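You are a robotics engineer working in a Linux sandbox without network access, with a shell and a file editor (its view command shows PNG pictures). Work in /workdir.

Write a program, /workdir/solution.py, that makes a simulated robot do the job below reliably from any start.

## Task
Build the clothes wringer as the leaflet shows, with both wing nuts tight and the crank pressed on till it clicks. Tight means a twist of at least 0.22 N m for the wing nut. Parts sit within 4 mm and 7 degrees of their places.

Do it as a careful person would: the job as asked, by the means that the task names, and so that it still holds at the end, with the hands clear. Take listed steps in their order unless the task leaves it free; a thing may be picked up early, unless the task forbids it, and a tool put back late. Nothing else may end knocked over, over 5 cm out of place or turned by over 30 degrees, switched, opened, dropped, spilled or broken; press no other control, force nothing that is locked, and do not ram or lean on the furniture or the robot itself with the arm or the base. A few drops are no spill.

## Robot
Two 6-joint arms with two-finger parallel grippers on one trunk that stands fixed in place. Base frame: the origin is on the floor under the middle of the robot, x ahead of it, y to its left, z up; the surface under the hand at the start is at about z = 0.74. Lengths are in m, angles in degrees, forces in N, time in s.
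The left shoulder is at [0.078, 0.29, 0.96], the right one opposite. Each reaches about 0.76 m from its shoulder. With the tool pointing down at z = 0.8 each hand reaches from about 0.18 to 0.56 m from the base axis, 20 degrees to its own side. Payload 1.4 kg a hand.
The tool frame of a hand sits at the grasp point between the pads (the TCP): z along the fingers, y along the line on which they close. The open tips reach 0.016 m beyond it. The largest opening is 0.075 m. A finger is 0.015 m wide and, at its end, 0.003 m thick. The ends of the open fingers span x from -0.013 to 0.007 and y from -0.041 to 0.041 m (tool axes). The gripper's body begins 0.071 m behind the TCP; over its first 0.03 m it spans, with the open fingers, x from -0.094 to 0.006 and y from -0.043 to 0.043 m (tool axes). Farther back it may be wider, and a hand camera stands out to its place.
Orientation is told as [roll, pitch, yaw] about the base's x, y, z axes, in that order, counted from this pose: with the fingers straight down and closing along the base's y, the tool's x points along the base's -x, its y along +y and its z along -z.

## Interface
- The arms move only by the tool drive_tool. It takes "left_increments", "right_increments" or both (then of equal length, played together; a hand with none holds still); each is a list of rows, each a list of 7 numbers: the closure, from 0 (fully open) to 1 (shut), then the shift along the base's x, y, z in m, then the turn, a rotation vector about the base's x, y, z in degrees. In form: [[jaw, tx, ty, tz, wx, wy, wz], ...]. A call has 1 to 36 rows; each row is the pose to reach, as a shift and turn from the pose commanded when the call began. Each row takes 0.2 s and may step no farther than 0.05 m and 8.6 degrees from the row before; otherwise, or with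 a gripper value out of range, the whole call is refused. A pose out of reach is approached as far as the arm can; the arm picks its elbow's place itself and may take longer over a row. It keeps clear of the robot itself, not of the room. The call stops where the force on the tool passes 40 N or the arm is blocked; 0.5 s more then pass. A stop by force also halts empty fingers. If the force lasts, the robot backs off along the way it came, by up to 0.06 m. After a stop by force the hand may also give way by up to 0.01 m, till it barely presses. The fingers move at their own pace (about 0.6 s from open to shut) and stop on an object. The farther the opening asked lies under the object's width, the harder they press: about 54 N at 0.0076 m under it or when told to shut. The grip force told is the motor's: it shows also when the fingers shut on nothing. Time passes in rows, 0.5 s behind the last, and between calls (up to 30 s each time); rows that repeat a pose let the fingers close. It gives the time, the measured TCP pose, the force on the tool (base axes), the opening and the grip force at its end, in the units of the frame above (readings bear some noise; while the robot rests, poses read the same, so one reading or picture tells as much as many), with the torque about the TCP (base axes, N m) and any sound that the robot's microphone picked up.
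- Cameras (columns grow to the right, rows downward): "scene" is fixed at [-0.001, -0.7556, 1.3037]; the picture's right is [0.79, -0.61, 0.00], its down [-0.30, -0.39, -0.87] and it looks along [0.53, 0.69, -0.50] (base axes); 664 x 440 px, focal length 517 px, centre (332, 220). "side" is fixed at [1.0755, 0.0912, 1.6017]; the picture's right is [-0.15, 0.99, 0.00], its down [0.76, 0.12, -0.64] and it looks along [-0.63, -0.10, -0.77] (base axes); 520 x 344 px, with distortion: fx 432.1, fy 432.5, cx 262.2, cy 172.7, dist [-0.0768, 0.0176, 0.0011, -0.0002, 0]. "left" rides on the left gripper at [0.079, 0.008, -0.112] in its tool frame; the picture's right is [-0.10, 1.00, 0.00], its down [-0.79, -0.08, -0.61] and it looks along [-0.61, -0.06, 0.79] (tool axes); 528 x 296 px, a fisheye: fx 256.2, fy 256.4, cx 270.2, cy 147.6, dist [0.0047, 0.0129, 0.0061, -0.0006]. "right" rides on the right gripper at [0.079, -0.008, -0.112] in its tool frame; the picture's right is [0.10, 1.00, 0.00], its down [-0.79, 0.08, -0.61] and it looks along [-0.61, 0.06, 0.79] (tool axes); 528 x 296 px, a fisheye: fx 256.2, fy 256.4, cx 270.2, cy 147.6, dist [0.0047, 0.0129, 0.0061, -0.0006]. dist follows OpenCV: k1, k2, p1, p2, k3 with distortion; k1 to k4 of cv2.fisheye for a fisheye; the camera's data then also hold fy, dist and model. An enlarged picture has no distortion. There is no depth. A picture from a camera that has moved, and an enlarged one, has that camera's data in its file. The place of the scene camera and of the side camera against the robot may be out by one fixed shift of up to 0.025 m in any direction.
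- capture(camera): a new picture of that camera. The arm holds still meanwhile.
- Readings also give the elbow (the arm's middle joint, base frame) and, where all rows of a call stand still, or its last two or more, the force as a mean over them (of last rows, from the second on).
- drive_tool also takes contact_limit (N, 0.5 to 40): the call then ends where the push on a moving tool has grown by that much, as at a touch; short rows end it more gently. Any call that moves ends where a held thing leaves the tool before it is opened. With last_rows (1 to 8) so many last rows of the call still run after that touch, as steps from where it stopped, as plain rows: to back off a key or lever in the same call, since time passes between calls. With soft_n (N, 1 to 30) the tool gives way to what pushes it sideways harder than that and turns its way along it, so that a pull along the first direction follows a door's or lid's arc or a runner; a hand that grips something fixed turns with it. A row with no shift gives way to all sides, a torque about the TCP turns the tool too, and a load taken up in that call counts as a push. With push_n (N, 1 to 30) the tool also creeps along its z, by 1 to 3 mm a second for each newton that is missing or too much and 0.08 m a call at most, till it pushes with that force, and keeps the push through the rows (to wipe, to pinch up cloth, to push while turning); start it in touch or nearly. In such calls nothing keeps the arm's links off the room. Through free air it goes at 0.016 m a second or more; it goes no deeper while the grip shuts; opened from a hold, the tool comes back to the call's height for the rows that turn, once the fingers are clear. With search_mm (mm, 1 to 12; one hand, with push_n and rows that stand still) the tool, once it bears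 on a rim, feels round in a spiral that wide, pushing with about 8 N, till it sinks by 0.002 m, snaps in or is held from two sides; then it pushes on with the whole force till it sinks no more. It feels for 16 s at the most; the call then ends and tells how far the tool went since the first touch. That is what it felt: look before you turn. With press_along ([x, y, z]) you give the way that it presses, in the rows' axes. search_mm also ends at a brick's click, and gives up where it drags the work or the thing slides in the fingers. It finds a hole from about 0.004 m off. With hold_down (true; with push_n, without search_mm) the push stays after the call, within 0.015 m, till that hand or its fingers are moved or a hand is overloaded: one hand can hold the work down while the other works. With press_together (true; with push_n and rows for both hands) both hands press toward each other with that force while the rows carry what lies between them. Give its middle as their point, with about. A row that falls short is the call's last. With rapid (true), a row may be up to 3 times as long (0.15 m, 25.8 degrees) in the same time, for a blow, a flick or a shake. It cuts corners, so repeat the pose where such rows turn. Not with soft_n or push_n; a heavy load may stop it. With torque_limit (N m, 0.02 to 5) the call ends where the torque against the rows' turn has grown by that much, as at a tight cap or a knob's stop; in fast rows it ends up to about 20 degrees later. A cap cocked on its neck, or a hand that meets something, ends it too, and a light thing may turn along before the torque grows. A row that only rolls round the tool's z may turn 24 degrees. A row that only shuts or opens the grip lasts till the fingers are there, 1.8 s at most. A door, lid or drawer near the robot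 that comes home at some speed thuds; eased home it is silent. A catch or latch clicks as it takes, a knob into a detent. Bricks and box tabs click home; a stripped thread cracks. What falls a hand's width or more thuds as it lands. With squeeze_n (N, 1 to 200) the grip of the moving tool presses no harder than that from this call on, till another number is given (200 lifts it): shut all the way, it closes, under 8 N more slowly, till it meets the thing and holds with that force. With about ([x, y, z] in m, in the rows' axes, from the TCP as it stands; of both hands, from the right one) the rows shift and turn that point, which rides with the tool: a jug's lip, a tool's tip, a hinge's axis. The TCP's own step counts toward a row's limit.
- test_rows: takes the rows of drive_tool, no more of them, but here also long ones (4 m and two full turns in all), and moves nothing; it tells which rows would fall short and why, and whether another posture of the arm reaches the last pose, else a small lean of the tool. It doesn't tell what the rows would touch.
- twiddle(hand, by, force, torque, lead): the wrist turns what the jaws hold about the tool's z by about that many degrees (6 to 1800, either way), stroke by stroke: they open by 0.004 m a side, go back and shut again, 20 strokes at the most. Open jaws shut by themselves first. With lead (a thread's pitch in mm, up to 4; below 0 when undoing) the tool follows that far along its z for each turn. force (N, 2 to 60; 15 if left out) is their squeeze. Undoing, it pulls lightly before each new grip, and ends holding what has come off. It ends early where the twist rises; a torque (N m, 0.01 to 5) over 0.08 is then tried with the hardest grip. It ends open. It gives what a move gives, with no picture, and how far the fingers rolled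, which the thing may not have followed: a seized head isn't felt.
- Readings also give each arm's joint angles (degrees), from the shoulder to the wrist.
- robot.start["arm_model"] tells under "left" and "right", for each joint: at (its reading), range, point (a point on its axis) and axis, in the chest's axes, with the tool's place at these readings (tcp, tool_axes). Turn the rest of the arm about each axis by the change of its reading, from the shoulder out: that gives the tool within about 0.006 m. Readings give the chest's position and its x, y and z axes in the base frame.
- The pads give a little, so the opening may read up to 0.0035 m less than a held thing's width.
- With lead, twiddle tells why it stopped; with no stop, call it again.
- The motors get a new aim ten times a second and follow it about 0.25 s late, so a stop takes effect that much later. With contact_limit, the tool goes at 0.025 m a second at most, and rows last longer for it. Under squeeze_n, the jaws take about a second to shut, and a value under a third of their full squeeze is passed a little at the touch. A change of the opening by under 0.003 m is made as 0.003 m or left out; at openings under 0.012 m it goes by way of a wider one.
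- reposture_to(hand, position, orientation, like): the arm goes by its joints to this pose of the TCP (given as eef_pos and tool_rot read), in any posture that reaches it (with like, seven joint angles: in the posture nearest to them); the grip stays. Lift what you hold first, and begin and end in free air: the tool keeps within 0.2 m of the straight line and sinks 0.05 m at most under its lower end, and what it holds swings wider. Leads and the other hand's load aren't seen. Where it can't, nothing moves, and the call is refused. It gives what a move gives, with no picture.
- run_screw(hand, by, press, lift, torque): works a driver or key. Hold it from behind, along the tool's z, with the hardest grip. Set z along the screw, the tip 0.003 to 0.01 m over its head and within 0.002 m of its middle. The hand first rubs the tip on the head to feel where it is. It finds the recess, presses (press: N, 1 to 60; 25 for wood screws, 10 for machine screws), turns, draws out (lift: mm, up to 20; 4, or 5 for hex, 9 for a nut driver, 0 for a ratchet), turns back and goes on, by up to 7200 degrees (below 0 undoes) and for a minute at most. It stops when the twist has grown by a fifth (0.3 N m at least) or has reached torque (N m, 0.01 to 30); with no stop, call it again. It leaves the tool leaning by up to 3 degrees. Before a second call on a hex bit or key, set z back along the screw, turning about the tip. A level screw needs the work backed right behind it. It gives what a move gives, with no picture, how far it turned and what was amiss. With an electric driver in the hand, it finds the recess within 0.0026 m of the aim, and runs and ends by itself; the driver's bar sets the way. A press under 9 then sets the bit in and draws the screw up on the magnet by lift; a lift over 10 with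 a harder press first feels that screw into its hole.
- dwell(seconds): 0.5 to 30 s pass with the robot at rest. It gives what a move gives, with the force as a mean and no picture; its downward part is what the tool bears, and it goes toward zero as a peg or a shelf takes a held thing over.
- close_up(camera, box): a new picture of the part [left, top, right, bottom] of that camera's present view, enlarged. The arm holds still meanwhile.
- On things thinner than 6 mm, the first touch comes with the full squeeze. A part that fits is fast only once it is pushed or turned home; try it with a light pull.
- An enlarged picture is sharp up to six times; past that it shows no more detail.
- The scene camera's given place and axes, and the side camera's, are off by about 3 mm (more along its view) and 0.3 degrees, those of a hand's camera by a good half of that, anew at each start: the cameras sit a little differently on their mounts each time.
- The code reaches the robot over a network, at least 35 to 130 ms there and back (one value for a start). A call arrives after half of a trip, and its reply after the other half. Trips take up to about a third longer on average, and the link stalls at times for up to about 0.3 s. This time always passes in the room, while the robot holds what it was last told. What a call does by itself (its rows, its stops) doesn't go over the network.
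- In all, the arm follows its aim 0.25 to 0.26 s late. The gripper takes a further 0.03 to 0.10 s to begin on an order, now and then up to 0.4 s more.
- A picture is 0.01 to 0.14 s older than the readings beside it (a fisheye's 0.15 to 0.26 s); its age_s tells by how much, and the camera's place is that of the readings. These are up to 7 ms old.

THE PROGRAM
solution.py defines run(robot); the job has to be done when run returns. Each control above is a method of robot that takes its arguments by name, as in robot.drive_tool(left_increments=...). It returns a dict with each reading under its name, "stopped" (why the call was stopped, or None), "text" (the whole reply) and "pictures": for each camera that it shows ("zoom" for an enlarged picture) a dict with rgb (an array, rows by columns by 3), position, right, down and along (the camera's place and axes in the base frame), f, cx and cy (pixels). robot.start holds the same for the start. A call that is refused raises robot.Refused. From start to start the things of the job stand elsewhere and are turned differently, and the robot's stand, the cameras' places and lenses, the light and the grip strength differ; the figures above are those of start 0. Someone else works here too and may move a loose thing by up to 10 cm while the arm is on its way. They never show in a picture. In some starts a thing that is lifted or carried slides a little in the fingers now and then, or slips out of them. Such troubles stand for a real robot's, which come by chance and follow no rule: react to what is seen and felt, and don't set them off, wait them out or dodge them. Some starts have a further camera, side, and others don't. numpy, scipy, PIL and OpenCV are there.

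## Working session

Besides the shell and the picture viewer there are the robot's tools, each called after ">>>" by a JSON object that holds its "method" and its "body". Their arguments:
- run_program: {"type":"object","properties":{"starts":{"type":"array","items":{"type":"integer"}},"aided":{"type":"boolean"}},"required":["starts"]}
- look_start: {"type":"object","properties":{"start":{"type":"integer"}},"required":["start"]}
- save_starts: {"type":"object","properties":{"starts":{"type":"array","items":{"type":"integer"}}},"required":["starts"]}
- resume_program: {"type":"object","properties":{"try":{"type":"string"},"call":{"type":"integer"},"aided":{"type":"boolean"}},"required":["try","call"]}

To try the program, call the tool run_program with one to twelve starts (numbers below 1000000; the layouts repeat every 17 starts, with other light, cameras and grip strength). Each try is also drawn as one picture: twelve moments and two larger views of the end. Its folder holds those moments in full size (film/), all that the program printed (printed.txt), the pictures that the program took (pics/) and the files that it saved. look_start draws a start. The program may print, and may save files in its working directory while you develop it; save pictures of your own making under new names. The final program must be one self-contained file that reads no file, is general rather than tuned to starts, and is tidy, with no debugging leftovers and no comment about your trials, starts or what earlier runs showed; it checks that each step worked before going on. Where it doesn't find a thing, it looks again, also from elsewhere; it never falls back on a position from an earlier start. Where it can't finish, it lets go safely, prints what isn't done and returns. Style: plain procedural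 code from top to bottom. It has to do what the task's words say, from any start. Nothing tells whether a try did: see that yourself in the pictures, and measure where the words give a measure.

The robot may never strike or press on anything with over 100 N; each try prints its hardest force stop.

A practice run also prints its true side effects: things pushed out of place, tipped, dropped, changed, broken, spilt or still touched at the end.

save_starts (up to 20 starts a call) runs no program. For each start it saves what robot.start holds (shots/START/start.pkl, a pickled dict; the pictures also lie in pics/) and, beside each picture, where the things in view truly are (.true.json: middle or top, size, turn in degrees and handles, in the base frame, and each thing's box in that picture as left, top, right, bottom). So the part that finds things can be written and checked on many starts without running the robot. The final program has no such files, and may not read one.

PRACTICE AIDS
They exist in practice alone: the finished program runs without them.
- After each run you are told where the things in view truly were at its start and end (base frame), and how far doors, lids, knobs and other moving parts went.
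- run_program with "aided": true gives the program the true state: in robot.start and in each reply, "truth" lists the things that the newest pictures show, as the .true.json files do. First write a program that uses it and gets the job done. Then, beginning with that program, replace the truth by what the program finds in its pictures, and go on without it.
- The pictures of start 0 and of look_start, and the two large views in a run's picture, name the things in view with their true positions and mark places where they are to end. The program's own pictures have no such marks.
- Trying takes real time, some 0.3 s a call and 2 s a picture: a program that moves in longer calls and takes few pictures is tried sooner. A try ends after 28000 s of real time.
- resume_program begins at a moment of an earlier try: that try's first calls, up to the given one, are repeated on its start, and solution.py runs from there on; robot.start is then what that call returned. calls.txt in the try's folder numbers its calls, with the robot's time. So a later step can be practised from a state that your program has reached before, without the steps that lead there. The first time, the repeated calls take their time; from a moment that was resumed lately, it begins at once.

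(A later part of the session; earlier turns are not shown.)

```bash
cd /workdir && cat src/65_search.py src/70_survey.py
```

```text
# ---------------------------------------------------------------- finding things on the table

UPRIGHT = np.eye(3)
NUT_ON_ITS_SIDE = [rot(X, 90) @ rot(Z, roll) for roll in (19, -19)]
BOARD = 8 * MM
PLANKS = ('bridge', 'feed board')
LARGE_PARTS = ('drip pan', 'grey roller', 'cream roller', 'crank', *PLANKS)
SMALL_PARTS = ('bottom bearing', 'tall bearing', 'pinned bearing', 'spring', 'wing nut')
WHITE = np.log(255 + 25)
TINTS = {'drip pan': (0.55, 0, 0.02), 'grey roller': (0.25, -0.035, 0), 'cream roller': (0.53, 0.02, 0.045),
         'crank': (-0.18, 0.58, 0.11), 'bridge': (0.03, 0.45, 0.09), 'feed board': (0.28, 0.18, 0.31)}


def turned(rotations, first, last, step):
    return [rot(Z, yaw) @ rotation for rotation in rotations for yaw in np.arange(first, last, step)]


def ways_to_lie(kind, toppled=False):
    """The rotations in which a kind of part may be found."""
    if kind == 'spring':
        return turned([UPRIGHT], 0, 360, 90) + turned([rot(X, lean) @ rot(Z, spin) for lean in (90, 58) for spin in (0, 120, 240)], 0, 360, 15)
    if kind == 'wing nut':
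        return turned([UPRIGHT] + toppled * [rot(X, 180)], 0, 180, 12) + turned(NUT_ON_ITS_SIDE + toppled * [rot(X, 120)], 0, 360, 12)
    if kind == 'crank':
        return turned([rot(Y, -90)] + toppled * [rot(Y, 90)], 0, 360, 10)
    if 'bearing' in kind:
        standing = turned([UPRIGHT], 0, 180, 12)
        leaning = [rot(Y, lean) @ rotation for lean in (20, -20) for rotation in standing]
        return standing + leaning + toppled * turned([rot(X, 180), rot(X, 90), rot(Y, 90)], 0, 360, 12)
    if kind == 'parts board':
        return turned([UPRIGHT], -3 - 9 * toppled, 4 + 9 * toppled, 3)
    return turned([UPRIGHT], 0, 360, 4) if toppled else turned([UPRIGHT, rot(Z, 180)][:1 + (kind == 'grey roller')], 82, 99, 4)


def resting(kind, rotation, point, level):
    """The pose of a part that is turned so and rests at that level, its middle over the point."""
    model = FRAME if kind == 'frame' else MODELS[kind]
    middle = rotation @ model.centre
    return pose((point[0] - middle[0], point[1] - middle[1], level - (model.corners @ rotation[2]).min()), rotation)


def masked_responses(view, shrink, known):
    """The edge maps of the view, blank at known bodies; of large ones, on which parts may lie, only at their edges."""
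    maps = responses(view, shrink).copy()
    mask = np.zeros(maps.shape[1:], np.uint8)
    for model, place in list(known) + view.screens:
        if model.size > 0.1:
            pixels = project(view, apply(place, model.points[visible_edges(view, model, place, most=3000)]))
            mask[tuple((pixels[:, ::-1] / shrink).astype(int).T)] = 1
        for corners in model.pieces if model.size <= 0.1 else ():
            points = apply(place, corners)
            if apply(inverse(view.pose), points)[:, 2].min() > 0.02:
                cv2.fillConvexPoly(mask, cv2.convexHull(((project(view, points) + 0.5) / shrink).astype(np.int32)), 1)
    mask = cv2.dilate(mask, np.ones((2 * round(4 / shrink) + 1,) * 2))
    mask[[0, -1]] = mask[:, [0, -1]] = 1
    maps[:, mask > 0] = 0.1
    return maps


def scan(view, maps, shrink, model, place, offsets):
    """The best of the offsets from a pose for the model's edges, as (score, pose)."""
    index = visible_edges(view, model, place, most=120, anywhere=True)
    index = index[np.searchsorted(np.cumsum(model.lengths[index]), np.linspace(0.005, 0.995, 90) * model.lengths[index].sum())]
    points = apply(place, model.points[index])
    normals = edge_pixels(view, points, model.tangents[index] @ place[:3, :3].T)[1]
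    ways = np.round(np.arctan2(normals[:, 1], normals[:, 0]) * 8 / np.pi).astype(int) % 8
    points = apply(inverse(view.pose), points).astype(np.float32)
    for some, kept in ((slice(2, None, 5), len(offsets) // 12 + 1), (slice(None), 1)):
        x, y, z = points[some].T[:, None] + (offsets @ view.pose[:3, :3]).astype(np.float32).T[:, :, None]
        scale = np.float32(view.f / shrink) / np.maximum(z, 0.02)
        rows = (y * scale + (view.cy / shrink + 0.5)).astype(np.int32).clip(0, maps.shape[1] - 1)
        columns = (x * scale + (view.cx / shrink + 0.5)).astype(np.int32).clip(0, maps.shape[2] - 1)
        scores = maps[ways[some], rows, columns].mean(1)
        offsets, best = offsets[np.argsort(-scores)[:kept]], scores.max()
    return best, shifted(place, offsets[0])


def candidates(view, kind, rotations, level, low, high, known=(), count=6):
    """The likeliest poses of a kind of thing whose middle lies between two corners of the table's plane."""
    model = FRAME if kind == 'frame' else MODELS[kind]
    step, tile = (4 * MM, 0.12) if model.size > 0.1 else (1.6 * MM, 0.05)
    depth = np.linalg.norm(np.r_[(np.array(low) + high) / 2, level] - view.pose[:3, 3])
    shrink = int(np.clip(round(0.7 * step * view.f / depth), 1, 6))
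    maps = masked_responses(view, shrink, known)
    steps = np.arange(-tile / 2, tile / 2, step)
    offsets = block(steps, steps, (0,))
    found = []
    for centre in block(*(np.arange(a + tile / 2, b + tile / 2, tile) for a, b in zip(low, high)), (level,)):
        if in_picture(view, project(view, centre), -0.4 * tile * view.f / depth):
            found += [scan(view, maps, shrink, model, resting(kind, rotation, centre, level), offsets) for rotation in rotations]
    chosen = []
    for score, place in sorted(found, key=lambda entry: -entry[0]):
        alike = sum(np.linalg.norm(apply(place, model.centre) - apply(other, model.centre)) < 0.012 for other in chosen)
        if alike < 2 and len(chosen) < count:
            chosen.append(place)
    return chosen


def on_level(view, pixel, level):
    """The point at that height which a pixel shows."""
    ray = view.pose[:3, :3] @ ((pixel[0] - view.cx) / view.f, (pixel[1] - view.cy) / view.f, 1)
    return view.pose[:3, 3] + ray * (level - view.pose[2, 3]) / min(ray[2], -0.05)


def busy_spots(view, known, level):
    """The points at a level around which edges gather that no known body explains, the busiest first."""
    scale = view.f / np.linalg.norm(on_level(view, np.array(view.rgb.shape[1::-1]) / 2, level) - view.pose[:3, 3]) / 2
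    maps = np.array([cv2.GaussianBlur(layer, (0, 0), 7 * MM * scale) for layer in masked_responses(view, 2, known)])
    busy = np.sort(maps, axis=0)[2:6].mean(0)
    rows, columns = np.nonzero((busy > 0.125) & (busy >= cv2.dilate(busy, np.ones((int(0.02 * scale) | 1,) * 2))))
    return [on_level(view, (2 * columns[k], 2 * rows[k]), level) for k in np.argsort(-busy[rows, columns])[:12]]


def holes_seen(view, model, place):
    """Evidence from whether a plank's holes look dark; its straight edges alone could be those of any board."""
    evidence = 0.0
    for hole in model.holes:
        points = apply(place, np.vstack([hole, hole + block((-5, 5), (-5, 5), (0,)) * MM]))
        pixels = project(view, points)
        if in_picture(view, pixels).all() and not screened(view.screens, view.pose[:3, 3], points).any():
            inside, *around = (view.tones[round(row), round(column)].mean() for column, row in pixels)
            evidence += 100 * (np.clip(min(around) - inside, 0, 0.5) - 0.25)
    return evidence


def tones_of(view, kind, place, known):
    """The red, green and blue tones that the view shows at some points of a part."""
    if kind in SMALL_PARTS:
        points = np.array([(corner + corners.mean(0)) / 2 for corners in MODELS[kind].pieces for corner in corners[::len(corners) // 6]])
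    else:
        points = (block((0,), (-25, -35, -45), (-54.5,)) if kind == 'crank' else block((0,), range(-80, 81, 20), (5,))) * MM
    points = apply(place, points)
    pixels = project(view, points)
    pixels = pixels[in_picture(view, pixels) & ~screened(known + view.screens, view.pose[:3, 3], points)]
    return view.tones[tuple(np.round(pixels[:, ::-1]).astype(int).T)]


def tint_seen(view, kind, tones):
    """Evidence from a part's colour. The nuts are yellower than the wood around them, the bearings redder.

    Of a large part it is known how much lighter than the picture it is, and how much redder and yellower than grey.
    """
    if kind == 'wing nut':
        return 50 * (np.clip(np.quantile(tones @ (-0.8, 1.8, -1), 0.7), 0.1, 0.6) - 0.35)
    if 'bearing' in kind:
        return 80 * (np.clip(np.median(tones @ (1, -1, 0)), 0.1, 0.35) - 0.3)
    if kind not in TINTS:
        return 0.0
    lighter, redder, yellower = TINTS[kind]
    expected = np.median(view.tones[::8, ::8, 1]) + lighter + np.array([redder, 0, -yellower])
    red, green, blue = np.median(tones, axis=0) - expected.clip(None, WHITE)
    weights = (50, 90, 150) if kind in ('crank', 'bridge') else (160 if 'roller' in kind else 100, 250, 250)
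    return max(30 - np.linalg.norm(np.array([green, red - green, green - blue]) * weights), -60)


def led_by(view, views):
    return [view] + [other for other in views if other is not view]


def weigh(views, kind, place, known, in_line=True):
    """Fits a supposed part to the views, one after the other, and sums up the evidence for it.

    In line means that the pose already matches the first view.
    """
    model = MODELS[kind]
    spread = spread_of(5 * MM, (6, 6, 8)) if model.size < 0.1 else spread_of((8 * MM, 8 * MM, 2 * MM), (0.5, 0.5, 2))
    find = SimpleNamespace(kind=kind, evidence=0.0, score=0.0, sightings=0, reds=[])
    for view in views:
        slack, pivot = spread + spread_of(1.5 * MM, 0.5), apply(place, model.centre)
        if in_line and view is views[0]:
            fit = refine([view], [(model, place)], pivot, slack, (8, 6, 4, 3), known)
        else:
            fit = register(view, (model, place), pivot, slack + spread_of(model.size / 60, 0), known, tries=2)
        if fit.count > 12:
            find.evidence += fit.count * (fit.score - 0.4) + holes_seen(view, model, fit.motion @ place)
            tones = tones_of(view, kind, fit.motion @ place, known)
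            if len(tones) > (8 if kind == 'wing nut' or 'bearing' in kind else 0):
                find.evidence += tint_seen(view, kind, tones)
                find.reds.append(np.median(tones[:, 0]))
            if fit.score > GOOD_FIT:
                place, spread = fit.motion @ place, inverse(inverse(slack) + fit.information)
                find.score, find.sightings = max(find.score, fit.score), find.sightings + 1
        if not find.sightings:
            break
    find.place, find.middle = place, apply(place, model.centre)
    return find


def lacking(kind):
    return 1 + (kind in SMALL_PARTS or kind == 'feed board') - sum(thing.kind == kind for thing in cell.things)


def overlap(first, second):
    """Whether one of two bodies has matter deep within the other's bounds."""
    for (model, place), (other, other_place) in ((first, second), (second, first)):
        cores = apply(inverse(other_place) @ place, 0.7 * model.outline + 0.3 * model.centre)
        if (distances(other, cores, 0.0) < -1.5 * MM).mean() > 0.02 or np.linalg.norm(cores.mean(0) - other.centre) < 0.012:
            return True
    return False


def accept(finds):
    """Takes the best find at each place for true, as far as such parts are lacking. Places that have misled need more evidence."""
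    taken = parts_known() + cell.fixtures
    for find in sorted(finds, key=lambda find: -find.evidence):
        body = MODELS[find.kind], find.place
        evidence, score = (12, 0.52) if find.kind in SMALL_PARTS else (50, 0.58 if 'roller' in find.kind else 0.62)
        evidence += 15 * max(0, sum(np.linalg.norm(find.middle - middle) < 0.02 for middle in cell.lost[find.kind]) - 1)
        real = find.kind not in SMALL_PARTS or find.reds and apply(find.place, body[0].corners)[:, 2].min() > cell.table - 8 * MM
        if find.evidence > evidence and find.score > score and real and not any(overlap(body, other) for other in taken):
            taken.append(body)
            if lacking(find.kind):
                cell.things.append(make_thing(find.kind, find.place))


def with_rollers_paired(finds):
    """The rollers differ in little but their lightness, so of the finds of both only the best pair is kept."""
    greys, creams = ([find for find in finds if find.kind == kind and find.score > 0.58 and find.reds]
                     for kind in ('grey roller', 'cream roller'))
    pairs = [[grey, cream] for grey in greys for cream in creams
             if np.linalg.norm(grey.middle - cream.middle) > 0.04 and np.mean(cream.reds) > np.mean(grey.reds) - 0.02]
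    best = max(pairs, key=lambda pair: sum(max(find.evidence, 0) for find in pair), default=greys + creams)
    return best + [find for find in finds if 'roller' not in find.kind]


def parts_known(but=None):
    return bodies_of(thing for thing in cell.things if thing.kind != 'parts board' and thing is not but)


def find_large_parts(areas, kinds, reach, toppled=False):
    """Looks within reach of the middles of some areas, a list of (middle, views).

    The planks come last: when other parts are known, their straight edges mislead less.
    """
    for some in ([kind for kind in kinds if kind not in PLANKS], [kind for kind in kinds if kind in PLANKS]):
        known, finds = parts_known(), []
        for kind in filter(lacking, some):
            level = cell.table + BOARD * (0 if kind == 'parts board' else 1 + (kind in PLANKS))
            for middle, views in areas:
                finds += [weigh(led_by(view, views), kind, place, known)
                          for view in views for place in candidates(view, kind, ways_to_lie(kind, toppled), level,
                                                                    middle[:2] - reach, middle[:2] + reach, known)]
        accept(with_rollers_paired(finds))


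def find_small_parts(views, kinds, toppled=False):
    known, finds = parts_known(), []
    steps = np.arange(-15, 16, 1.5) * MM
    for view in views:
        maps = masked_responses(view, 3, known)
        for spot in busy_spots(view, known, cell.table + 0.02) if any(map(lacking, kinds)) else ():
            if any(find.score > 0.62 and find.sightings > 1 and np.linalg.norm(find.middle - spot) < 0.02 for find in finds):
                continue
            for kind in filter(lacking, kinds):
                scans = [scan(view, maps, 3, MODELS[kind], resting(kind, rotation, spot, cell.table + 0.006), block(steps, steps, (0,)))
                         for rotation in ways_to_lie(kind, toppled)]
                finds += [weigh(led_by(view, views), kind, place, known)
                          for score, place in sorted(scans, key=lambda entry: -entry[0])[:3] if score > (0.24 if kind == 'spring' else 0.3)]
    accept(finds)


def frame_in(view, yaws):
    """The best pose and score of the frame in a view of the whole table."""
    places = candidates(view, 'frame', turned([UPRIGHT], *yaws), cell.table, (0.25, -0.36), (0.85, 0.36))
    fits = [refine([view], [(FRAME, place)], apply(place, FRAME.centre), spread_of(0.015, (0.3, 0.3, 4)), (6, 4, 3))
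            for place in places]
    return max(((fit.motion @ place, fit.score) for fit, place in zip(fits, places)), key=lambda entry: entry[1])


def in_frame(*point):
    return apply(cell.frame.pose, point)


def sight_frame(arm, bearing, leans=(50, 60, 40)):
    """Measures the frame, and with it the arm, from a good way off."""
    middle = in_frame(0, 0.04 * arm.side, 0.09)
    bearings = 180 - arm.side * (bearing + np.array([0, -15, 15, -30]))
    return look_from(arm, middle, 0.36, directions(leans, bearings)) and observe(snap(arm, middle, 0.17), cell.frame, 25)


def find_frame():
    """Finds the frame roughly with a fixed camera, then exactly with both hands' cameras."""
    cell.frame = make_thing('frame', np.eye(4))
    cameras = [name for name in ('scene', 'side') if name in cell.robot.start['pictures']]
    for camera, yaws in [('scene', (-18, 19, 6))] + [(name, (-90, 90, 6)) for name in cameras]:
        height, width = cell.robot.start['pictures'][camera]['rgb'].shape[:2]
        view = make_view(cell.robot.close_up(camera=camera, box=[0, 0, width, height])['pictures']['zoom'])
        place, score = frame_in(view, yaws)
        if score > 0.5:
            put_frame(place, 0.025)
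            cell.things = [cell.frame]
        for arm in cell.arms:
            park(arm)
        if score > 0.5 and all([calibrate(arm) for arm in cell.arms]):
            cell.fixtures.append((LEAFLET, cell.frame.pose))
            return
    raise RuntimeError('the frame was not found')


def regain_frame():
    """Measures the frame from afar, and finds it anew if it has been moved."""
    for arm in sorted(cell.arms, key=lambda arm: len(held_by(arm))):
        for bearing in (30, 0):
            if look_from(arm, in_frame(0, 0, 0.09), 0.42, directions((45, 55, 35), 180 - arm.side * (bearing + np.array([0, -15, 15])))):
                view = snap(arm, in_frame(0, 0, 0.09), 0.24)
                if observe(view, cell.frame, 7):
                    return
                place, score = frame_in(view, (yaw_of(cell.frame.pose) - 24, yaw_of(cell.frame.pose) + 25, 6))
                believed = cell.frame.pose
                put_frame(place, 6 * MM)
                if observe(view, cell.frame, 8):
                    return
                cell.frame.pose = believed
        park(arm)
    raise RuntimeError('the frame was not found again')


def put_frame(place, doubt):
    cell.frame.pose = pose((*place[:2, 3], cell.table), rot(Z, yaw_of(place)))
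    set_doubt(FRAME_ERRORS, spread_of((doubt, doubt, doubt / 8), (0.05, 0.05, 1)))


def yaw_of(place):
    return np.degrees(np.arctan2(place[1, 0], place[0, 0]))


def calibrate(arm):
    set_jaws(arm, OPENING)
    find_fingers(arm)
    seen = sum(sight_frame(arm, bearing) for bearing in (50, 5))
    park(arm)
    return seen > 0


def views_of(arm, point, distance, radius, leans, bearing):
    """A list with one view of a point from above, or an empty one if the camera can't get there."""
    if not look_from(arm, point, distance, directions(leans, 180 - arm.side * (bearing + np.array([0, -20, 20, -45, 45, 80])))):
        return []
    view = snap(arm, point, radius)
    observe(view, cell.frame, 8)
    return [view]


def survey():
    """Finds the loose parts, which are laid out beside the frame and before it."""
    beside, before = [], []
    for arm in cell.arms:
        beside.append(views_of(arm, in_frame(-0.08, 0.31 * arm.side, 0.02), 0.47, 0.25, (35, 45, 25), 10)
                      + views_of(arm, in_frame(-0.17, 0.29 * arm.side, 0.02), 0.34, 0.17, (20, 30, 10), -10))
        before += views_of(arm, in_frame(-0.17, 0.12 * arm.side, 0.02), 0.3, 0.115, (20, 30, 10), 30)
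        before += views_of(arm, in_frame(-0.17, 0, 0.02), 0.3, 0.115, (30, 20, 40), 50)
        park(arm)
    for view in sum(beside, before):
        update_view(view)
    find_large_parts([(in_frame(-0.165, 0, 0), before)], ['parts board'], 0.06)
    for board in cell.things[1:]:
        board.pose = resting(board.kind, rot(Z, yaw_of(board.pose)), middle_of(board), cell.table)
    find_large_parts([(in_frame(-0.07, 0.32 * arm.side, 0), views) for arm, views in zip(cell.arms, beside)], LARGE_PARTS, 0.17)
    find_small_parts(before, SMALL_PARTS)
    for kind in SMALL_PARTS + LARGE_PARTS:
        search(kind)


def forget_gone(views):
    """Forgets the loose parts that the views should show but don't."""
    for thing in held_by(None):
        if thing.kind in SMALL_PARTS + LARGE_PARTS:
            others = bodies_of(other for other in cell.things if other is not thing)
            middle = apply(thing.pose, thing.model.centre)
            showing = [view for view in views if in_picture(view, project(view, middle), 60)
                       and view.f * thing.model.size / np.linalg.norm(middle - view.pose[:3, 3]) > 28
                       and not screened(others + view.screens, view.pose[:3, 3], middle[None])[0]]
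            if len(showing) > 1 and not any(weigh([view], thing.kind, thing.pose, others, False).sightings for view in showing):
                forget(thing)


def forget(thing):
    cell.lost[thing.kind].append(middle_of(thing))
    cell.things = [other for other in cell.things if other is not thing]
    cell.subject = None


def search(kind):
    """Looks for a lacking kind of part over all the table in reach, from where it was last seen outward."""
    distance, radius, step = (0.3, 0.125, 0.15) if kind in SMALL_PARTS else (0.42, 0.23, 0.27)
    near = np.r_[[in_frame(-0.17, 0, 0), *cell.lost[kind]][-1][:2], cell.table + 0.02]
    spots = block(np.arange(0.19 + step / 2, 0.72, step), np.arange(-0.54, 0.6, step), near[2:])
    for spot in [near, *spots[np.argsort(np.linalg.norm(spots - near, axis=1))]]:
        if not lacking(kind):
            break
        arm = min(cell.arms, key=lambda arm: np.linalg.norm(arm.foot - spot) + len(held_by(arm)))
        park(other_arm(arm))
        views = views_of(arm, spot, distance, radius, (20, 30, 10, 45), -10) + views_of(arm, spot, distance, radius, (35, 45, 25), 50)
        forget_gone(views)
        if kind in SMALL_PARTS:
            for toppled in (False, True):
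                find_small_parts(views, SMALL_PARTS, toppled)
        else:
            find_large_parts([(spot, views)], LARGE_PARTS, 0.17, True)
```

```bash
cd /workdir && cat src/75_grips.py; ls runs/053_start97/st | grep -v "^0" ; ls runs/053_start97/ov | head -5;  python3 dev/ov.py 053_start97 2 1.0 482-482; cat dev/tools.py | head -70
```

```text
# ---------------------------------------------------------------- choosing grips
# A grip is the tool's pose in the part's frame. Grips and the postures that they ask for are given
# costs, which grow as reach, room or hold get scarce and are infinite where these are lacking.

PAD_SPOT, TIP_SPOT = np.array([(-1, 0, 7), (1.5, 0, 11.5)]) * MM
PAD = np.array([(x, 0, z) for z in np.arange(15, -10, -2) for x in np.arange(5.5, 0.9 * (z - 16), -2)]) * MM
SLACK = 3 * MM
STROKE = 80
NUT_TILTS = [shifted(turn(X, tilt), 5.4 * MM * Z) for tilt in (30, -30)]


def pinches(kind):
    """The ways to pinch a part, in mm: the closing axis, the width, the points between the pads and a cost."""
    spokes = [rot(Y, angle) @ X for angle in range(0, 180, 15)]
    if 'bearing' in kind:
        height = {'bottom bearing': 20, 'tall bearing': 45, 'pinned bearing': 18}[kind]
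        levels = [level for level in (3, 8, 14, 22, 31, 37, 42) if level <= height] + [height - 2] * (height < 25)
        return [(Y, 27, block((-11, -4, 4, 11), (0,), levels), 0), (X, 37.8, block((0,), (-11.6, 11.6), levels[::2]), 2)]
    if 'roller' in kind:
        return [(spoke, 44, block((0,), (-20, 0, 20), (0,)) + out * np.cross(spoke, Y), 0) for spoke in spokes for out in (-4, 4)]
    if kind == 'spring':
        return [(rot(X, 90) @ spoke, 16.6, block((0,), (0,), (4, 10, 20.6, 26.6)), 0) for spoke in spokes]
    if kind in PLANKS:
        width, thickness = (56, 12) if kind == 'bridge' else (46, 10)
        inward, middle = width / 2 - 13, (thickness / 2,)
        return [(X, width, block((0,), (-132, -120, -90, -60, -30, 0, 30, 60, 90, 120, 132), (thickness - 3,)), 0),
                (Z, thickness, block((-inward, inward), (-80, -40, 0, 40, 80), middle), 0),
                (Z, thickness, block((-17, -13, 13, 17), (-131, -125, 125, 131), middle), 0)]
    if kind == 'wing nut':
        return [(X, 35.5, block((0,), (0,), (10.5, 13, 16)), 1.5), (Y, 4, block((-13.5, 13.5), (0,), (15, 18)), 0),
                (Y, 15.6, block((0,), (0,), (6, 9)), 0.5), (Z, 11, block((-1, 1), (-5.5, 5.5), (5.5,)), 0)]
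    if kind == 'crank':
        return ([(spoke, 21.2, block((0,), (-28, -40), (-54.5,)), spoke[0] ** 2) for spoke in spokes]
                + [(spoke, 21.4, block((0,), (4, 9), (0,)), 0) for spoke in spokes[::2]]
                + [(Y, 5.7, block((0,), (-2.8,), (-22, -30)), 0), (X, 21, block((0,), (-2.8,), (-18, -30)), 0)])
    return [(X, 0.8, block((-49.6, 49.6), (-60, -40, -20, 0, 20, 40, 60), (13, 16)), 0)]


@cache
def grips_of(kind):
    """All grips on a kind of part, with their widths and costs.

    For the hand's camera to make a part out, the fingers shouldn't hide a nut, nor should a plank lie right before the lens.
    """
    model, eye = MODELS[kind], cell.arms[0].mount[:3, 3] * (1, 0, 1)
    solid = make_model([corners / MM for corners in model.pieces], 1.2 if kind == 'wing nut' else 9)
    rows = []
    for axis, width, points, cost in pinches(kind):
        first = unit(np.cross(axis, Y if abs(axis[1]) < 0.5 and kind != 'spring' else Z))
        rotations = [rot(axis, angle) @ np.column_stack([np.cross(side * axis, first), side * axis, first])
                     for side in (1, -1) for angle in range(0, 360, 10)]
        spots = [PAD_SPOT] + (kind in ('wing nut', 'spring')) * [TIP_SPOT]
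        poses = np.array([pose(point * MM - rotation @ spot, rotation) for spot in spots for point in points for rotation in rotations])
        touch = np.minimum(*(distances(solid, apply(poses, PAD + side * (width / 2 - 0.4) * MM * Y), MM) < 0.3 * MM
                             for side in (1, -1)))
        area = 4 * touch.sum(1) + 1e-9
        middle = apply(inverse(poses), model.centre[None])[:, 0] - 4 * touch @ PAD / area[:, None]
        costs = cost + 50 / area + (np.linalg.norm(middle, axis=1) / (0.02 if 'roller' in kind else 0.08)) ** 2
        if kind == 'wing nut':
            points = apply(inverse(poses), model.points[::20]).reshape(-1, 3)
            unseen = screened(gripper(width * MM)[:2], eye, points).reshape(len(poses), -1)
            costs += 12 * (unseen.mean(1) - 0.3).clip(0)
        if kind in PLANKS:
            costs += 5 * (distances(model, apply(poses, [eye])[:, 0], 0.03) < 0.025)
        free = clearance(gripper(width * MM + 2 * SLACK), poses, [(solid, np.eye(4))], SLACK) > SLACK - MM
        free &= clearance(gripper(width * MM + 3 * MM)[:2], poses, [(solid, np.eye(4))], SLACK) > 1.3 * MM
        rows += [(place, width * MM, cost) for place, cost, good in zip(poses, costs, free & (area > 25)) if good]
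    return SimpleNamespace(**dict(zip(('poses', 'widths', 'costs'), map(np.array, zip(*rows)))))


def some_of(grips, index):
    return SimpleNamespace(poses=grips.poses[index], widths=grips.widths[index], costs=grips.costs[index])


def grip_on(thing):
    """The present grip on a held part, as a set of one."""
    return SimpleNamespace(poses=inverse(thing.pose)[None], widths=np.array([thing.width]), costs=np.zeros(1))


def symmetries(kind):
    """The motions that leave a part the same as far as its use goes."""
    if kind in ('crank', 'grey roller'):
        ends = [np.eye(4)]
    else:
        ends = [np.eye(4), turn(X if kind == 'spring' else Z, 180)]
    if 'roller' in kind or kind == 'spring':
        spins = [turn(Z if kind == 'spring' else Y, angle) for angle in range(0, 360, 15)]
    elif kind == 'wing nut':
        spins = [turn(Z, angle) for angle in range(0, 180, 10)]
    else:
        spins = [np.eye(4), turn(X, 180)] if kind == 'tall bearing' else [np.eye(4)]
    middle = pose(MODELS[kind].centre * Z * (kind != 'crank'))
    return np.array([middle @ end @ spin @ inverse(middle) for end in ends for spin in spins])


def reach_costs(arm, tools, motions=()):
    """What it costs the arm to reach the tool poses, and these after each of the motions."""
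    room = np.min([leeway(postures_for(arm, motion @ tools)) for motion in [np.eye(4), *motions]], axis=0)
    return np.where(room > 2, 8 / (room.clip(2) + 1), np.inf)


def room_costs(tools, widths, obstacles, floor):
    """What the gripper's nearness to the obstacles and the floor costs, with its jaws a little wider than the widths."""
    _, some, back = np.unique(np.column_stack([np.round(tools.reshape(-1, 16), 4) + 0.0, widths]), axis=0,
                              return_index=True, return_inverse=True)
    tools, widths, room = tools[some], widths[some], np.zeros(len(some))
    for width in np.unique(widths):
        index = np.flatnonzero(widths == width)
        parts = gripper(width + 2 * SLACK)
        room[index] = np.minimum(2 * (height_of(parts[:2], tools[index]) - floor) + MM,
                                 (height_of(parts[2:], tools[index]) - cell.table - BOARD) / 2)
        for movers, share, least in ((parts[:2], 1, 0), (parts[2:], 0.5, 4 * MM), (gripper(width)[:2], 1, 0)):
            index = index[room[index] > 0]
            room[index] = np.minimum(room[index], share * (clearance(movers, tools[index], obstacles, 8 * MM / share + least) - least))
    return np.where(room > 0, 6 * MM / (room.clip(0) + MM), np.inf)[back.ravel()]


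def costs_at(arm, grips, places, obstacles, floor, motions=(), extra=0.0):
    """The costs of the grips (rows) on a part at each of the places (columns).

    Without motions to make there, the hand comes along its own axis and leaves upward. Poses that were tried in vain cost more.
    """
    tools = (places[None] @ grips.poses[:, None]).reshape(-1, 4, 4)
    costs = reach_costs(arm, tools, motions or (pose(-0.045 * tools[:, :3, 2]), pose(0.04 * Z)))
    costs += (extra + np.zeros((len(grips.poses), len(places)))).ravel()
    index = np.flatnonzero(costs < np.inf)
    costs[index] += room_costs(tools[index], np.repeat(grips.widths, len(places))[index], obstacles, floor)
    index = np.flatnonzero(costs < costs.min(initial=np.inf) + 12)
    links = link_poses(arm, postures_for(arm, tools[index]))
    room = np.minimum(clearance([(WRIST, np.eye(4))], links[4], obstacles), room_over_stand(links) - MM)
    costs[index] += np.interp(room, (0, 2 * MM, 0.012), (1e6, 3, 0))
    costs[costs > 1e3] = np.inf
    for tried in arm.tried:
        costs[index] += 2 * (np.linalg.norm((tools[index] - tried)[:, :3] * (1, 1, 1, 15), axis=(1, 2)) < 0.6)
    return costs.reshape(len(grips.poses), len(places))


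def obstacles_for(thing):
    return bodies_of(other for other in cell.things if other is not thing and other.holder not in cell.arms) + cell.fixtures


def floor_under(model, place):
    return np.clip(apply(place, model.corners)[:, 2].min(), cell.table, cell.table + BOARD)


def pick_costs(arm, thing, grips):
    """The robot's platform shouldn't hide the part from the hand's camera.

    A nut that rests on one wing would flip over if it were squeezed by its wings' ends.
    """
    place = place_of(thing)
    flips = (thing.kind == 'wing nut' and abs(place[2, 0]) > 0.18) & (grips.widths > 0.03)
    eyes = apply(place @ grips.poses, [arm.mount[:3, 3] - 0.03 * Z])[:, 0]
    costs = np.where(flips, np.inf, grips.costs) + 5 * hidden(STAND, apply(place, thing.model.centre) - 0.015 * X, eyes)
    return costs + costs_at(arm, grips, place[None], obstacles_for(thing), floor_under(thing.model, place))[:, 0]


def seat_costs(arm, thing, grips, seat):
    """For each grip, the least cost of bringing the part to its seat, its pose there and the height at which to let go.

    A nut's cost is the highest along its first stroke.
    """
    options = [(seat.place @ lean @ symmetry, cost, height) for lean, cost, height in seat.releases for symmetry in symmetries(thing.kind)]
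    goals, extras, heights = map(np.array, zip(*options))
    costs = np.full((len(grips.poses), len(options)), np.inf)
    way = cell.frame.pose[:3, :3] @ seat.way
    for height in np.unique(heights):
        columns = np.flatnonzero(heights == height)
        rows = np.flatnonzero(costs.min(1) > extras[columns].min() + 2)
        costs[np.ix_(rows, columns)] = costs_at(
            arm, some_of(grips, rows), shifted(cell.frame.pose @ goals[columns], -height * way), obstacles_for(thing),
            cell.table, [pose(-way * (seat.mouth + 0.015 - height))], extras[columns])
    if thing.kind == 'wing nut':
        costs = np.max([np.roll(costs, angle // 10, axis=1) for angle in range(0, STROKE + 1, 10)], axis=0)
    return costs.min(1), goals[costs.argmin(1)], heights[costs.argmin(1)]


def likely(costs, count):
    """The indices of up to so many of the cheaper entries, varied but with the very cheapest."""
    order = np.argsort(costs)
    order = order[costs[order] < min(costs.min() + 3, 1e3)]
    return order[np.unique((np.linspace(0, 1, count) ** 1.5 * (len(order) - 1)).astype(int))] if len(order) else order


def stages(thing):
    """The poses in which a small part can be set down with most room: on the parts board, a nut also where large parts lay."""
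    grid = block((-33, -15, 5, 30), range(-135, 140, 15), (0,)) * MM
    spots = [apply(other.home, y * Y) for other in held_by(cell.frame) for y in (-0.06, 0.06)
             if thing.kind == 'wing nut' and other.kind in ('drip pan', 'cream roller')]
    count = 4 + len(spots)
    spots += [spot for other in cell.things if other.kind == 'parts board' for spot in apply(other.pose, grid)]
    if thing.kind not in SMALL_PARTS or not spots:
        return np.zeros((0, 4, 4))
    spots, places = np.array(spots) * (1, 1, 0) + (cell.table + 0.018) * Z, []
    room = np.min([distances(model, apply(inverse(place), spots), 0.05) for model, place in parts_known(but=thing)], axis=0)
    for _ in range(count):
        spot = spots[room.argmax()]
        places += [resting(thing.kind, rest, spot, cell.table + BOARD) for rest in turned([UPRIGHT], 0, 360, 30) if room.max() > 0.028]
        room[np.linalg.norm(spots - spot, axis=1) < 0.08] = 0
    return np.array(places).reshape(-1, 4, 4)


def near_limit():
    """How near to the robot a part may be handled: no nearer than the parts are laid out, for there the table ends."""
    return cell.frame.pose[0, 3] - 0.24


def meeting_places(thing):
    """The poses in free air in which a part can go from one hand to the other."""
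    rolls = range(0, 360, 45) if thing.kind == 'crank' or thing.kind in SMALL_PARTS else (0, 45, -45)
    places = np.array([pose(point, rotation) @ pose(-thing.model.centre)
                       for point in block(max(0.3, near_limit()) + np.array([0, 0.08]), (-0.1, 0, 0.1), (cell.table + 0.15, cell.table + 0.27))
                       for rotation in turned([rot(Y, roll) for roll in rolls], 0, 360, 30)])
    return places[clearance([(thing.model, np.eye(4))], places, obstacles_for(thing), 0.04) > 0.035]


def onward_costs(thing, seat):
    """For each arm, what each grip on the part costs from when it is taken until the part is in its seat.

    An arm that can't reach the seat of a large part may still hold the part while the other takes a better grip.
    """
    grips = grips_of(thing.kind)
    onward = {arm.name: grips.costs + seat_costs(arm, thing, grips, seat)[0] for arm in cell.arms}
    for arm in cell.arms:
        if thing.kind in LARGE_PARTS and onward[arm.name].min() == np.inf:
            index = likely(grips.costs, 40)
            onward[arm.name][index] = grips.costs[index] + ways_by_hand(arm, thing, some_of(grips, index), onward)[0]
    return onward


def ways_by_stage(arm, thing, grips, onward):
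    """For each grip, the least cost of setting the part down and taking it anew, and where to do so.

    A nut may be let go tilted, for it falls onto its foot.
    """
    places, obstacles, floor = stages(thing), obstacles_for(thing), cell.table + BOARD
    after = np.full(len(places), np.inf)
    for taker in cell.arms if len(places) else ():
        index = likely(onward[taker.name], 150)
        costs = costs_at(taker, some_of(grips_of(thing.kind), index), places, obstacles, floor)
        after = np.vstack([after, costs + onward[taker.name][index, None]]).min(0)
    if not (after < np.inf).any():
        return np.full(len(grips.poses), np.inf), None
    if thing.kind == 'wing nut':
        places = np.vstack([places] + [places @ tilt for tilt in NUT_TILTS])
        after = np.r_[after, after + 1, after + 1]
    costs = costs_at(arm, grips, places, obstacles, floor, extra=after + 2.5)
    return costs.min(1), places[costs.argmin(1)]


def ways_by_hand(arm, thing, grips, onward):
    """For each grip, the least cost of passing the part to the other hand, where to do so and that hand's grip."""
    taker, places, obstacles = other_arm(arm), meeting_places(thing), obstacles_for(thing)
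    index = likely(onward[taker.name], 60)
    if not len(index):
        return np.full(len(grips.poses), np.inf), None, None
    takes = some_of(grips_of(thing.kind), index)
    given = costs_at(arm, grips, places, obstacles, cell.table + 0.02, extra=5 * (places[:, 2, 3] - cell.table))
    taken = costs_at(taker, takes, places, obstacles, cell.table + 0.02) + onward[taker.name][index, None]
    costs, choices = [], []
    for grip, width, give in zip(grips.poses, grips.widths, given):
        giver = [(model, grip @ pose(-back * Z) @ offset) for model, offset in gripper(width + 0.012) for back in (0, 0.035)]
        room = np.min([clearance(gripper(takes.widths.max() + 0.016), takes.poses @ pose(-back * Z), giver, 0.03)
                       for back in (0, 0.025, 0.05)], axis=0)
        total = give + taken + np.where(room > 5 * MM, 0.03 / room.clip(MM), np.inf)[:, None]
        for _ in range(8):
            j, k = np.unravel_index(total.argmin(), total.shape)
            if total[j, k] == np.inf or arms_pass(arm, places[k] @ grip, places[k] @ takes.poses[j]):
                break
            total[np.linalg.norm(takes.poses[:, :3, :3] - takes.poses[j, :3, :3], axis=(1, 2)) < 0.5, k] = np.inf
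        else:
            total[j, k] = np.inf
        costs.append(total[j, k] + (1 if thing.kind in LARGE_PARTS else 5))
        choices.append((j, k))
    return np.array(costs), places[[k for _, k in choices]], [some_of(takes, [j]) for j, _ in choices]


def arms_pass(arm, tool, other_tool):
    """Whether the wrists and forearms stay clear while the other hand comes along its axis to its pose."""
    ours = arm_bodies(arm, tool, 0.03)
    for back in (0, 0.05):
        theirs = arm_bodies(other_arm(arm), other_tool @ pose(-back * Z), 0.03)
        if min(clearance(a[4:], np.eye(4)[None], b, 0.03)[0] for a, b in ((ours, theirs), (theirs, ours))) < 0.023:
            return False
    return True


def choose_pick(things, seat):
    """The arm, the part and the grip with which the seat is filled at the least cost."""
    options = []
    for thing in things:
        grips, onward = grips_of(thing.kind), onward_costs(thing, seat)
        for arm in cell.arms:
            picks = pick_costs(arm, thing, grips)
            total = picks + onward[arm.name] - grips.costs
            index = likely(picks, 150)
            if len(index) and total.min() > picks.min() + 6:
                total[index] = np.minimum(total[index], picks[index] + ways_by_stage(arm, thing, some_of(grips, index), onward)[0])
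            index = likely(picks, 30)
            if len(index) and total.min() > picks.min() + (5 if thing.kind in LARGE_PARTS else 14):
                total[index] = np.minimum(total[index], picks[index] + ways_by_hand(arm, thing, some_of(grips, index), onward)[0])
            total = np.minimum(total, picks + 100)
            options.append((total.min(), thing, arm, total.argmin()))
    cost, thing, arm, index = min(options, key=lambda option: option[0])
    if cost == np.inf:
        lose(thing, 'is out of reach where it seems to lie')
    return arm, thing, some_of(grips, [index])
1000.pkl
1002.pkl
1005.pkl
1007.pkl
ck0035.pkl
ck0064.pkl
ck0099.pkl
ck0133.pkl
ck0179.pkl
ck0211.pkl
ck0249.pkl
ck0293.pkl
ck0325.pkl
ck0360.pkl
ck0397.pkl
ck0425.pkl
ck0477.pkl
ck0674.pkl
0005.jpg
0007.jpg
0009.jpg
0012.jpg
0014.jpg
import sys,os,json,glob,pickle,time
def load(*names):
    g={}
    for n in names: exec(compile(open(glob.glob(f'/workdir/src/{n}*.py')[0]).read(),n,'exec'),g)
    return g
import numpy as np,cv2
def pic(run,n):
    f=glob.glob('/workdir/runs/%03d_*/pics/%03d_*.png'%(run,n))[0]
    d=json.load(open(f[:-3]+'json'));d['rgb']=cv2.imread(f)[:,:,::-1].copy();return d
def overlay(G,view,bodies,scale=1.5,screens=(),cols=((0,255,255),(255,0,255),(0,0,255),(255,255,0)),text=''):
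    im=cv2.resize(view.rgb[:,:,::-1],None,fx=scale,fy=scale,interpolation=cv2.INTER_CUBIC)
    for k,(m,p) in enumerate(bodies):
        i=G['visible_edges'](view,m,p,list(screens)+[b for j,b in enumerate(bodies) if j!=k],most=3000)
        px=(G['project'](view,G['apply'](p,m.points[i]))+.5)*scale-.5
        for u,v in px: cv2.circle(im,(int(u*16),int(v*16)),12,cols[k%len(cols)],-1,cv2.LINE_AA,4)
    cv2.putText(im,text,(3,14),0,.5,(0,255,0),1)
    return im
def tile(ims,n,out='/workdir/v/s.png'):
    H=max(i.shape[0] for i in ims);W=max(i.shape[1] for i in ims)
    ims=[cv2.copyMakeBorder(i,0,H-i.shape[0],0,W-i.shape[1],0) for i in ims]
    while len(ims)%n: ims.append(np.zeros_like(ims[0]))
    cv2.imwrite(out,np.vstack([np.hstack(ims[i:i+n]) for i in range(0,len(ims),n)]))
def truth(s):
    T={}
    for f in glob.glob(f'/workdir/shots/{s}/pics/*.true.json'):
        for t in json.load(open(f))['things']: T[(t['name'],tuple(t['centre']))]=t
    return list(T.values())
def everything():
    g={}
    for f in sorted(glob.glob('/workdir/src/*.py'))+['/workdir/dev/hook.py','/workdir/dev/hook2.py']: exec(compile(open(f).read(),f,'exec'),g)
    return g
def rundir(r): return sorted(glob.glob('/workdir/runs/%s*'%r))[-1]
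```

View /workdir/v/s.png

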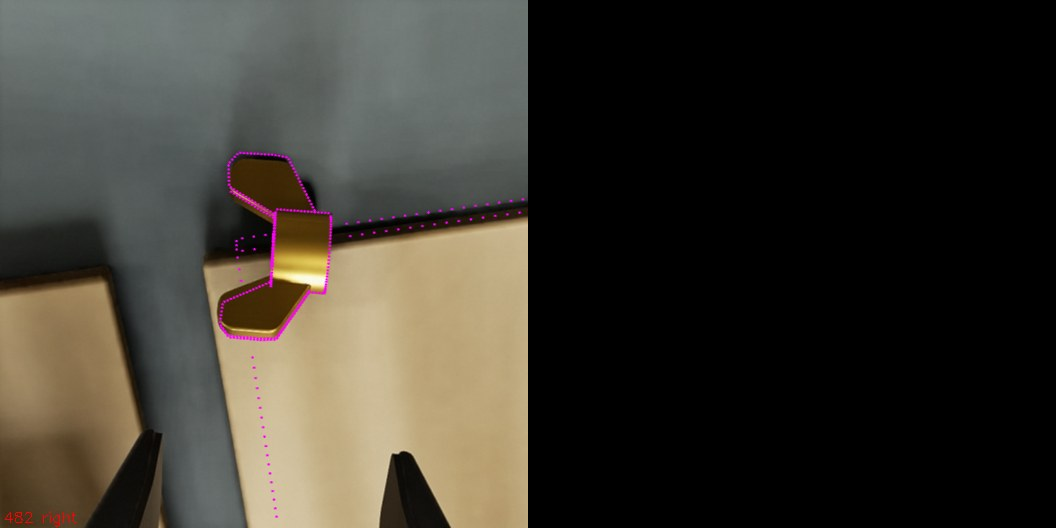

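```bash
cd /workdir && ls runs/053_start97/ov | sed -n 1,400p | tr '\n' ' ' | grep -o -E "0(4[78][0-9]|6[789][0-9]|70[0-9])[a-z]*.jpg" | tr '\n' ' '; cat dev/ov.py; sed -n 1,200p dev/hook.py
```

```text
0470.jpg 0471.jpg 0475.jpg 0476.jpg 0477.jpg 0482.jpg 0487.jpg 0489.jpg 0670.jpg 0674.jpg 0678.jpg 0681.jpg 0683.jpg 0687.jpg 0690.jpg 0692.jpg 0696.jpg 0699.jpg 0701.jpg 0703.jpg 0706.jpg 0708.jpg # ov.py RUN ncols scale n n1-n2 ... (prefix r: raw picture; f: film) -> v/s.png
import sys;sys.path.insert(0,'/workdir/dev')
from tools import *
d=rundir(sys.argv[1] if sys.argv[1]!='last' else '');nc=int(sys.argv[2]);sc=float(sys.argv[3]);ims=[];G=None
have=sorted(int(os.path.basename(f)[:4]) for f in glob.glob(d+'/ov/*.jpg'))
for a in sys.argv[4:]:
    if a[0]=='f': ims.append(cv2.imread(sorted(glob.glob(d+'/film/*'))[int(a[1:])]));continue
    raw=a[0]=='r';a=a.lstrip('r');lo,hi=(map(int,a.split('-')) if '-' in a else (int(a),int(a)))
    for n in have:
        if lo<=n<=hi:
            if raw:
                G=G or everything();im=G['undump'](d+'/st/%04d.pkl'%n)['views'][0].rgb[:,:,::-1].copy();cv2.putText(im,str(n),(3,14),0,.5,(0,0,255),1)
            else: im=cv2.imread(d+'/ov/%04d.jpg'%n)
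            ims.append(im)
tile([cv2.resize(i,None,fx=sc,fy=sc,interpolation=cv2.INTER_AREA if sc<1 else cv2.INTER_CUBIC) for i in ims],nc)


# ================= DEV HOOK (not part of the final program)
import sys, os, pickle, time, io, json, traceback
np.set_printoptions(suppress=True, precision=2, linewidth=200)
DEV = SimpleNamespace(calls=0, t=0.0, n=0, pending=None, truth={}, t0=time.time(), quiet=False)
_NAMED = {id(m): k for k, m in {**MODELS, 'FRAME': FRAME, 'HAND': HAND, 'CAMERA': CAMERA, 'STAND': STAND, 'WRIST': WRIST, 'FOREARM': FOREARM, 'LEAFLET': LEAFLET, 'F1': FINGERS[1], 'F-1': FINGERS[-1]}.items()}
_BYNAME = {**MODELS, 'FRAME': FRAME, 'HAND': HAND, 'CAMERA': CAMERA, 'STAND': STAND, 'WRIST': WRIST, 'FOREARM': FOREARM, 'LEAFLET': LEAFLET, 'F1': FINGERS[1], 'F-1': FINGERS[-1]}
class _P(pickle.Pickler):
    def persistent_id(self, o):
        if o is vars(cell).get('mishaps'): return 'none'
        if isinstance(o, Proxy): return 'robot'
        if isinstance(o, np.ndarray) and o.ndim == 3 and o.dtype == np.float32: return 'none'
        if isinstance(o, np.ndarray) and o.shape == (296, 528, 3): return 'lens'
        return _NAMED.get(id(o))
class _U(pickle.Unpickler):
    def persistent_load(self, k): return np.zeros((296, 528, 3), np.uint8) if k == 'lens' else _BYNAME.get(k)
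def dump(o, f):
    with open(f, 'wb') as h: _P(h).dump(o)
def undump(f): return _U(open(f, 'rb')).load()
def restore(f):
    d = undump(f); vars(cell).clear(); vars(cell).update(d['cell']); vars(cell).pop('mishaps', None)
    for a in cell.arms: vars(a).setdefault('tried', []); vars(a).setdefault('thrusts', []); vars(a).setdefault('sent', a.command)
    for t in cell.things: vars(t).setdefault('borne', 0.0); vars(t).setdefault('home', t.pose); vars(t).setdefault('spins', np.zeros(12)); vars(t).setdefault('as_taken', t.pose)
    vars(cell).setdefault('sounds', ''); vars(cell).setdefault('mishaps', (RuntimeError, ValueError, IndexError))
    vars(cell).setdefault('lost', {k: [] for k in MODELS})
    for v in d.get('views', []):
        v.tones = cv2.GaussianBlur(np.log(v.rgb.astype(np.float32) + 25), (0, 0), 0.7); v.responses = {}
    return d
def fresh_seats():
    old = cell.seats; cell.seats = leaflet_seats()
    for a, b in zip(old, cell.seats): vars(b).update({k: v for k, v in vars(a).items() if k in ('part', 'done', 'goal', 'height', 'aside')})
def log(*a): print(f'[{DEV.calls} {DEV.t:.0f}s]', *a)
def mm(v): return np.round(np.asarray(v) * 1e3, 1)
def rel(a, b):
    s, w = difference(a, b); return f'{mm(s)} {np.round(w, 1)}'
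TIME_CAP = 3000
class TimeUp(Exception): pass
class Proxy:
    def __init__(s, r): s.r = r; s.start = r.start; s.Refused = r.Refused
    def __getattr__(s, name):
        def f(**k):
            r = getattr(s.r, name)(**k); DEV.calls += 1; DEV.t = r.get('time_s', DEV.t); DEV.reply = r
            if DEV.t > TIME_CAP: raise TimeUp()
            if r.get('truth'): DEV.truth = r['truth']
            if r.get('stopped'): log('STOPPED', r['stopped'])
            for line in r.get('text', '').split('\n'):
                if any(w in line.lower() for w in ('sound', 'heard', 'click', 'thud', 'crack', 'out of reach')): log('SOUND', line[:200])
            return r
        return f
def draw(view, bodies, text=''):
    im = view.rgb[:, :, ::-1].copy()
    for k, (m, p) in enumerate(bodies):
        i = visible_edges(view, m, p, [b for j, b in enumerate(bodies) if j != k], most=700)
        for u, v in project(view, apply(p, m.points[i])): cv2.circle(im, (int(u * 16), int(v * 16)), 10, ((0, 255, 255), (255, 0, 255), (255, 255, 0), (0, 255, 0))[k % 4], -1, cv2.LINE_AA, 4)
    cv2.putText(im, text, (3, im.shape[0] - 6), 0, .5, (0, 0, 255), 1)
    return im
def flush_view():
    if DEV.pending is not None:
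        n, view = DEV.pending; DEV.pending = None
        cv2.imwrite(f'ov/{n:04d}.jpg', draw(view, bodies_of(cell.things), f'{n} {view.arm.name}'), [1, 88])
def _wrap(name, before=None, after=None):
    if name not in globals(): return
    f = globals()[name]
    def g(*a, **k):
        if before: before(*a, **k)
        r = f(*a, **k)
        if after: after(r, *a, **k)
        return r
    globals()[name] = g
def _snapped(view, *a, **k):
    DEV.pending = (DEV.calls, view); dump(dict(cell=vars(cell), views=[view]), f'st/{DEV.calls:04d}.pkl')
def _fitted(fit, view, thing, *a, **k):
    if not DEV.quiet: log(' fit', view.arm.name[0], thing.kind, f'{fit.score:.2f} n{fit.count:.0f} x{fit.twist @ fit.weight @ fit.twist:.0f} e{fit.evidence:.0f}' + ('' if fit.doubt is cell.doubt else ' BOLD'), mm(fit.twist[:3]), np.round(np.degrees(fit.twist[3:]), 1))
def checkpoint(tag):
    flush_view(); dump(dict(cell=vars(cell), calls=DEV.calls), f'st/ck{DEV.calls:04d}.pkl'); log('== CK', tag, f'wall {time.time() - DEV.t0:.0f} cpu {time.process_time():.0f}')
def hooks():
    _wrap('snap', lambda *a, **k: flush_view(), _snapped)
    _wrap('drive', lambda *a, **k: flush_view())
    _wrap('fit_in', None, _fitted)
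    _wrap('settle', None, lambda r, arm, target, *a, **k: log(' settle', arm.name[0], rel(true_pose(arm), target)))
    if 'more_hooks' in globals(): more_hooks()
_run = globals().get('run')
def run(robot):
    sys.stdout = open('out.txt', 'w', buffering=1); os.makedirs('ov', exist_ok=True); os.makedirs('st', exist_ok=True)
    hooks(); robot = Proxy(robot)
    try:
        if RESUME:
            d = restore(RESUME); cell.robot = robot; cell.mishaps += (robot.Refused,); fresh_seats(); DEV.calls = d.get('calls') or int(RESUME[-8:-4])
        globals().get('experiment', _run)(robot)
    except Exception:
        traceback.print_exc(file=sys.stdout)
    flush_view(); log('END', f'wall {time.time() - DEV.t0:.0f} cpu {time.process_time():.0f}')
```

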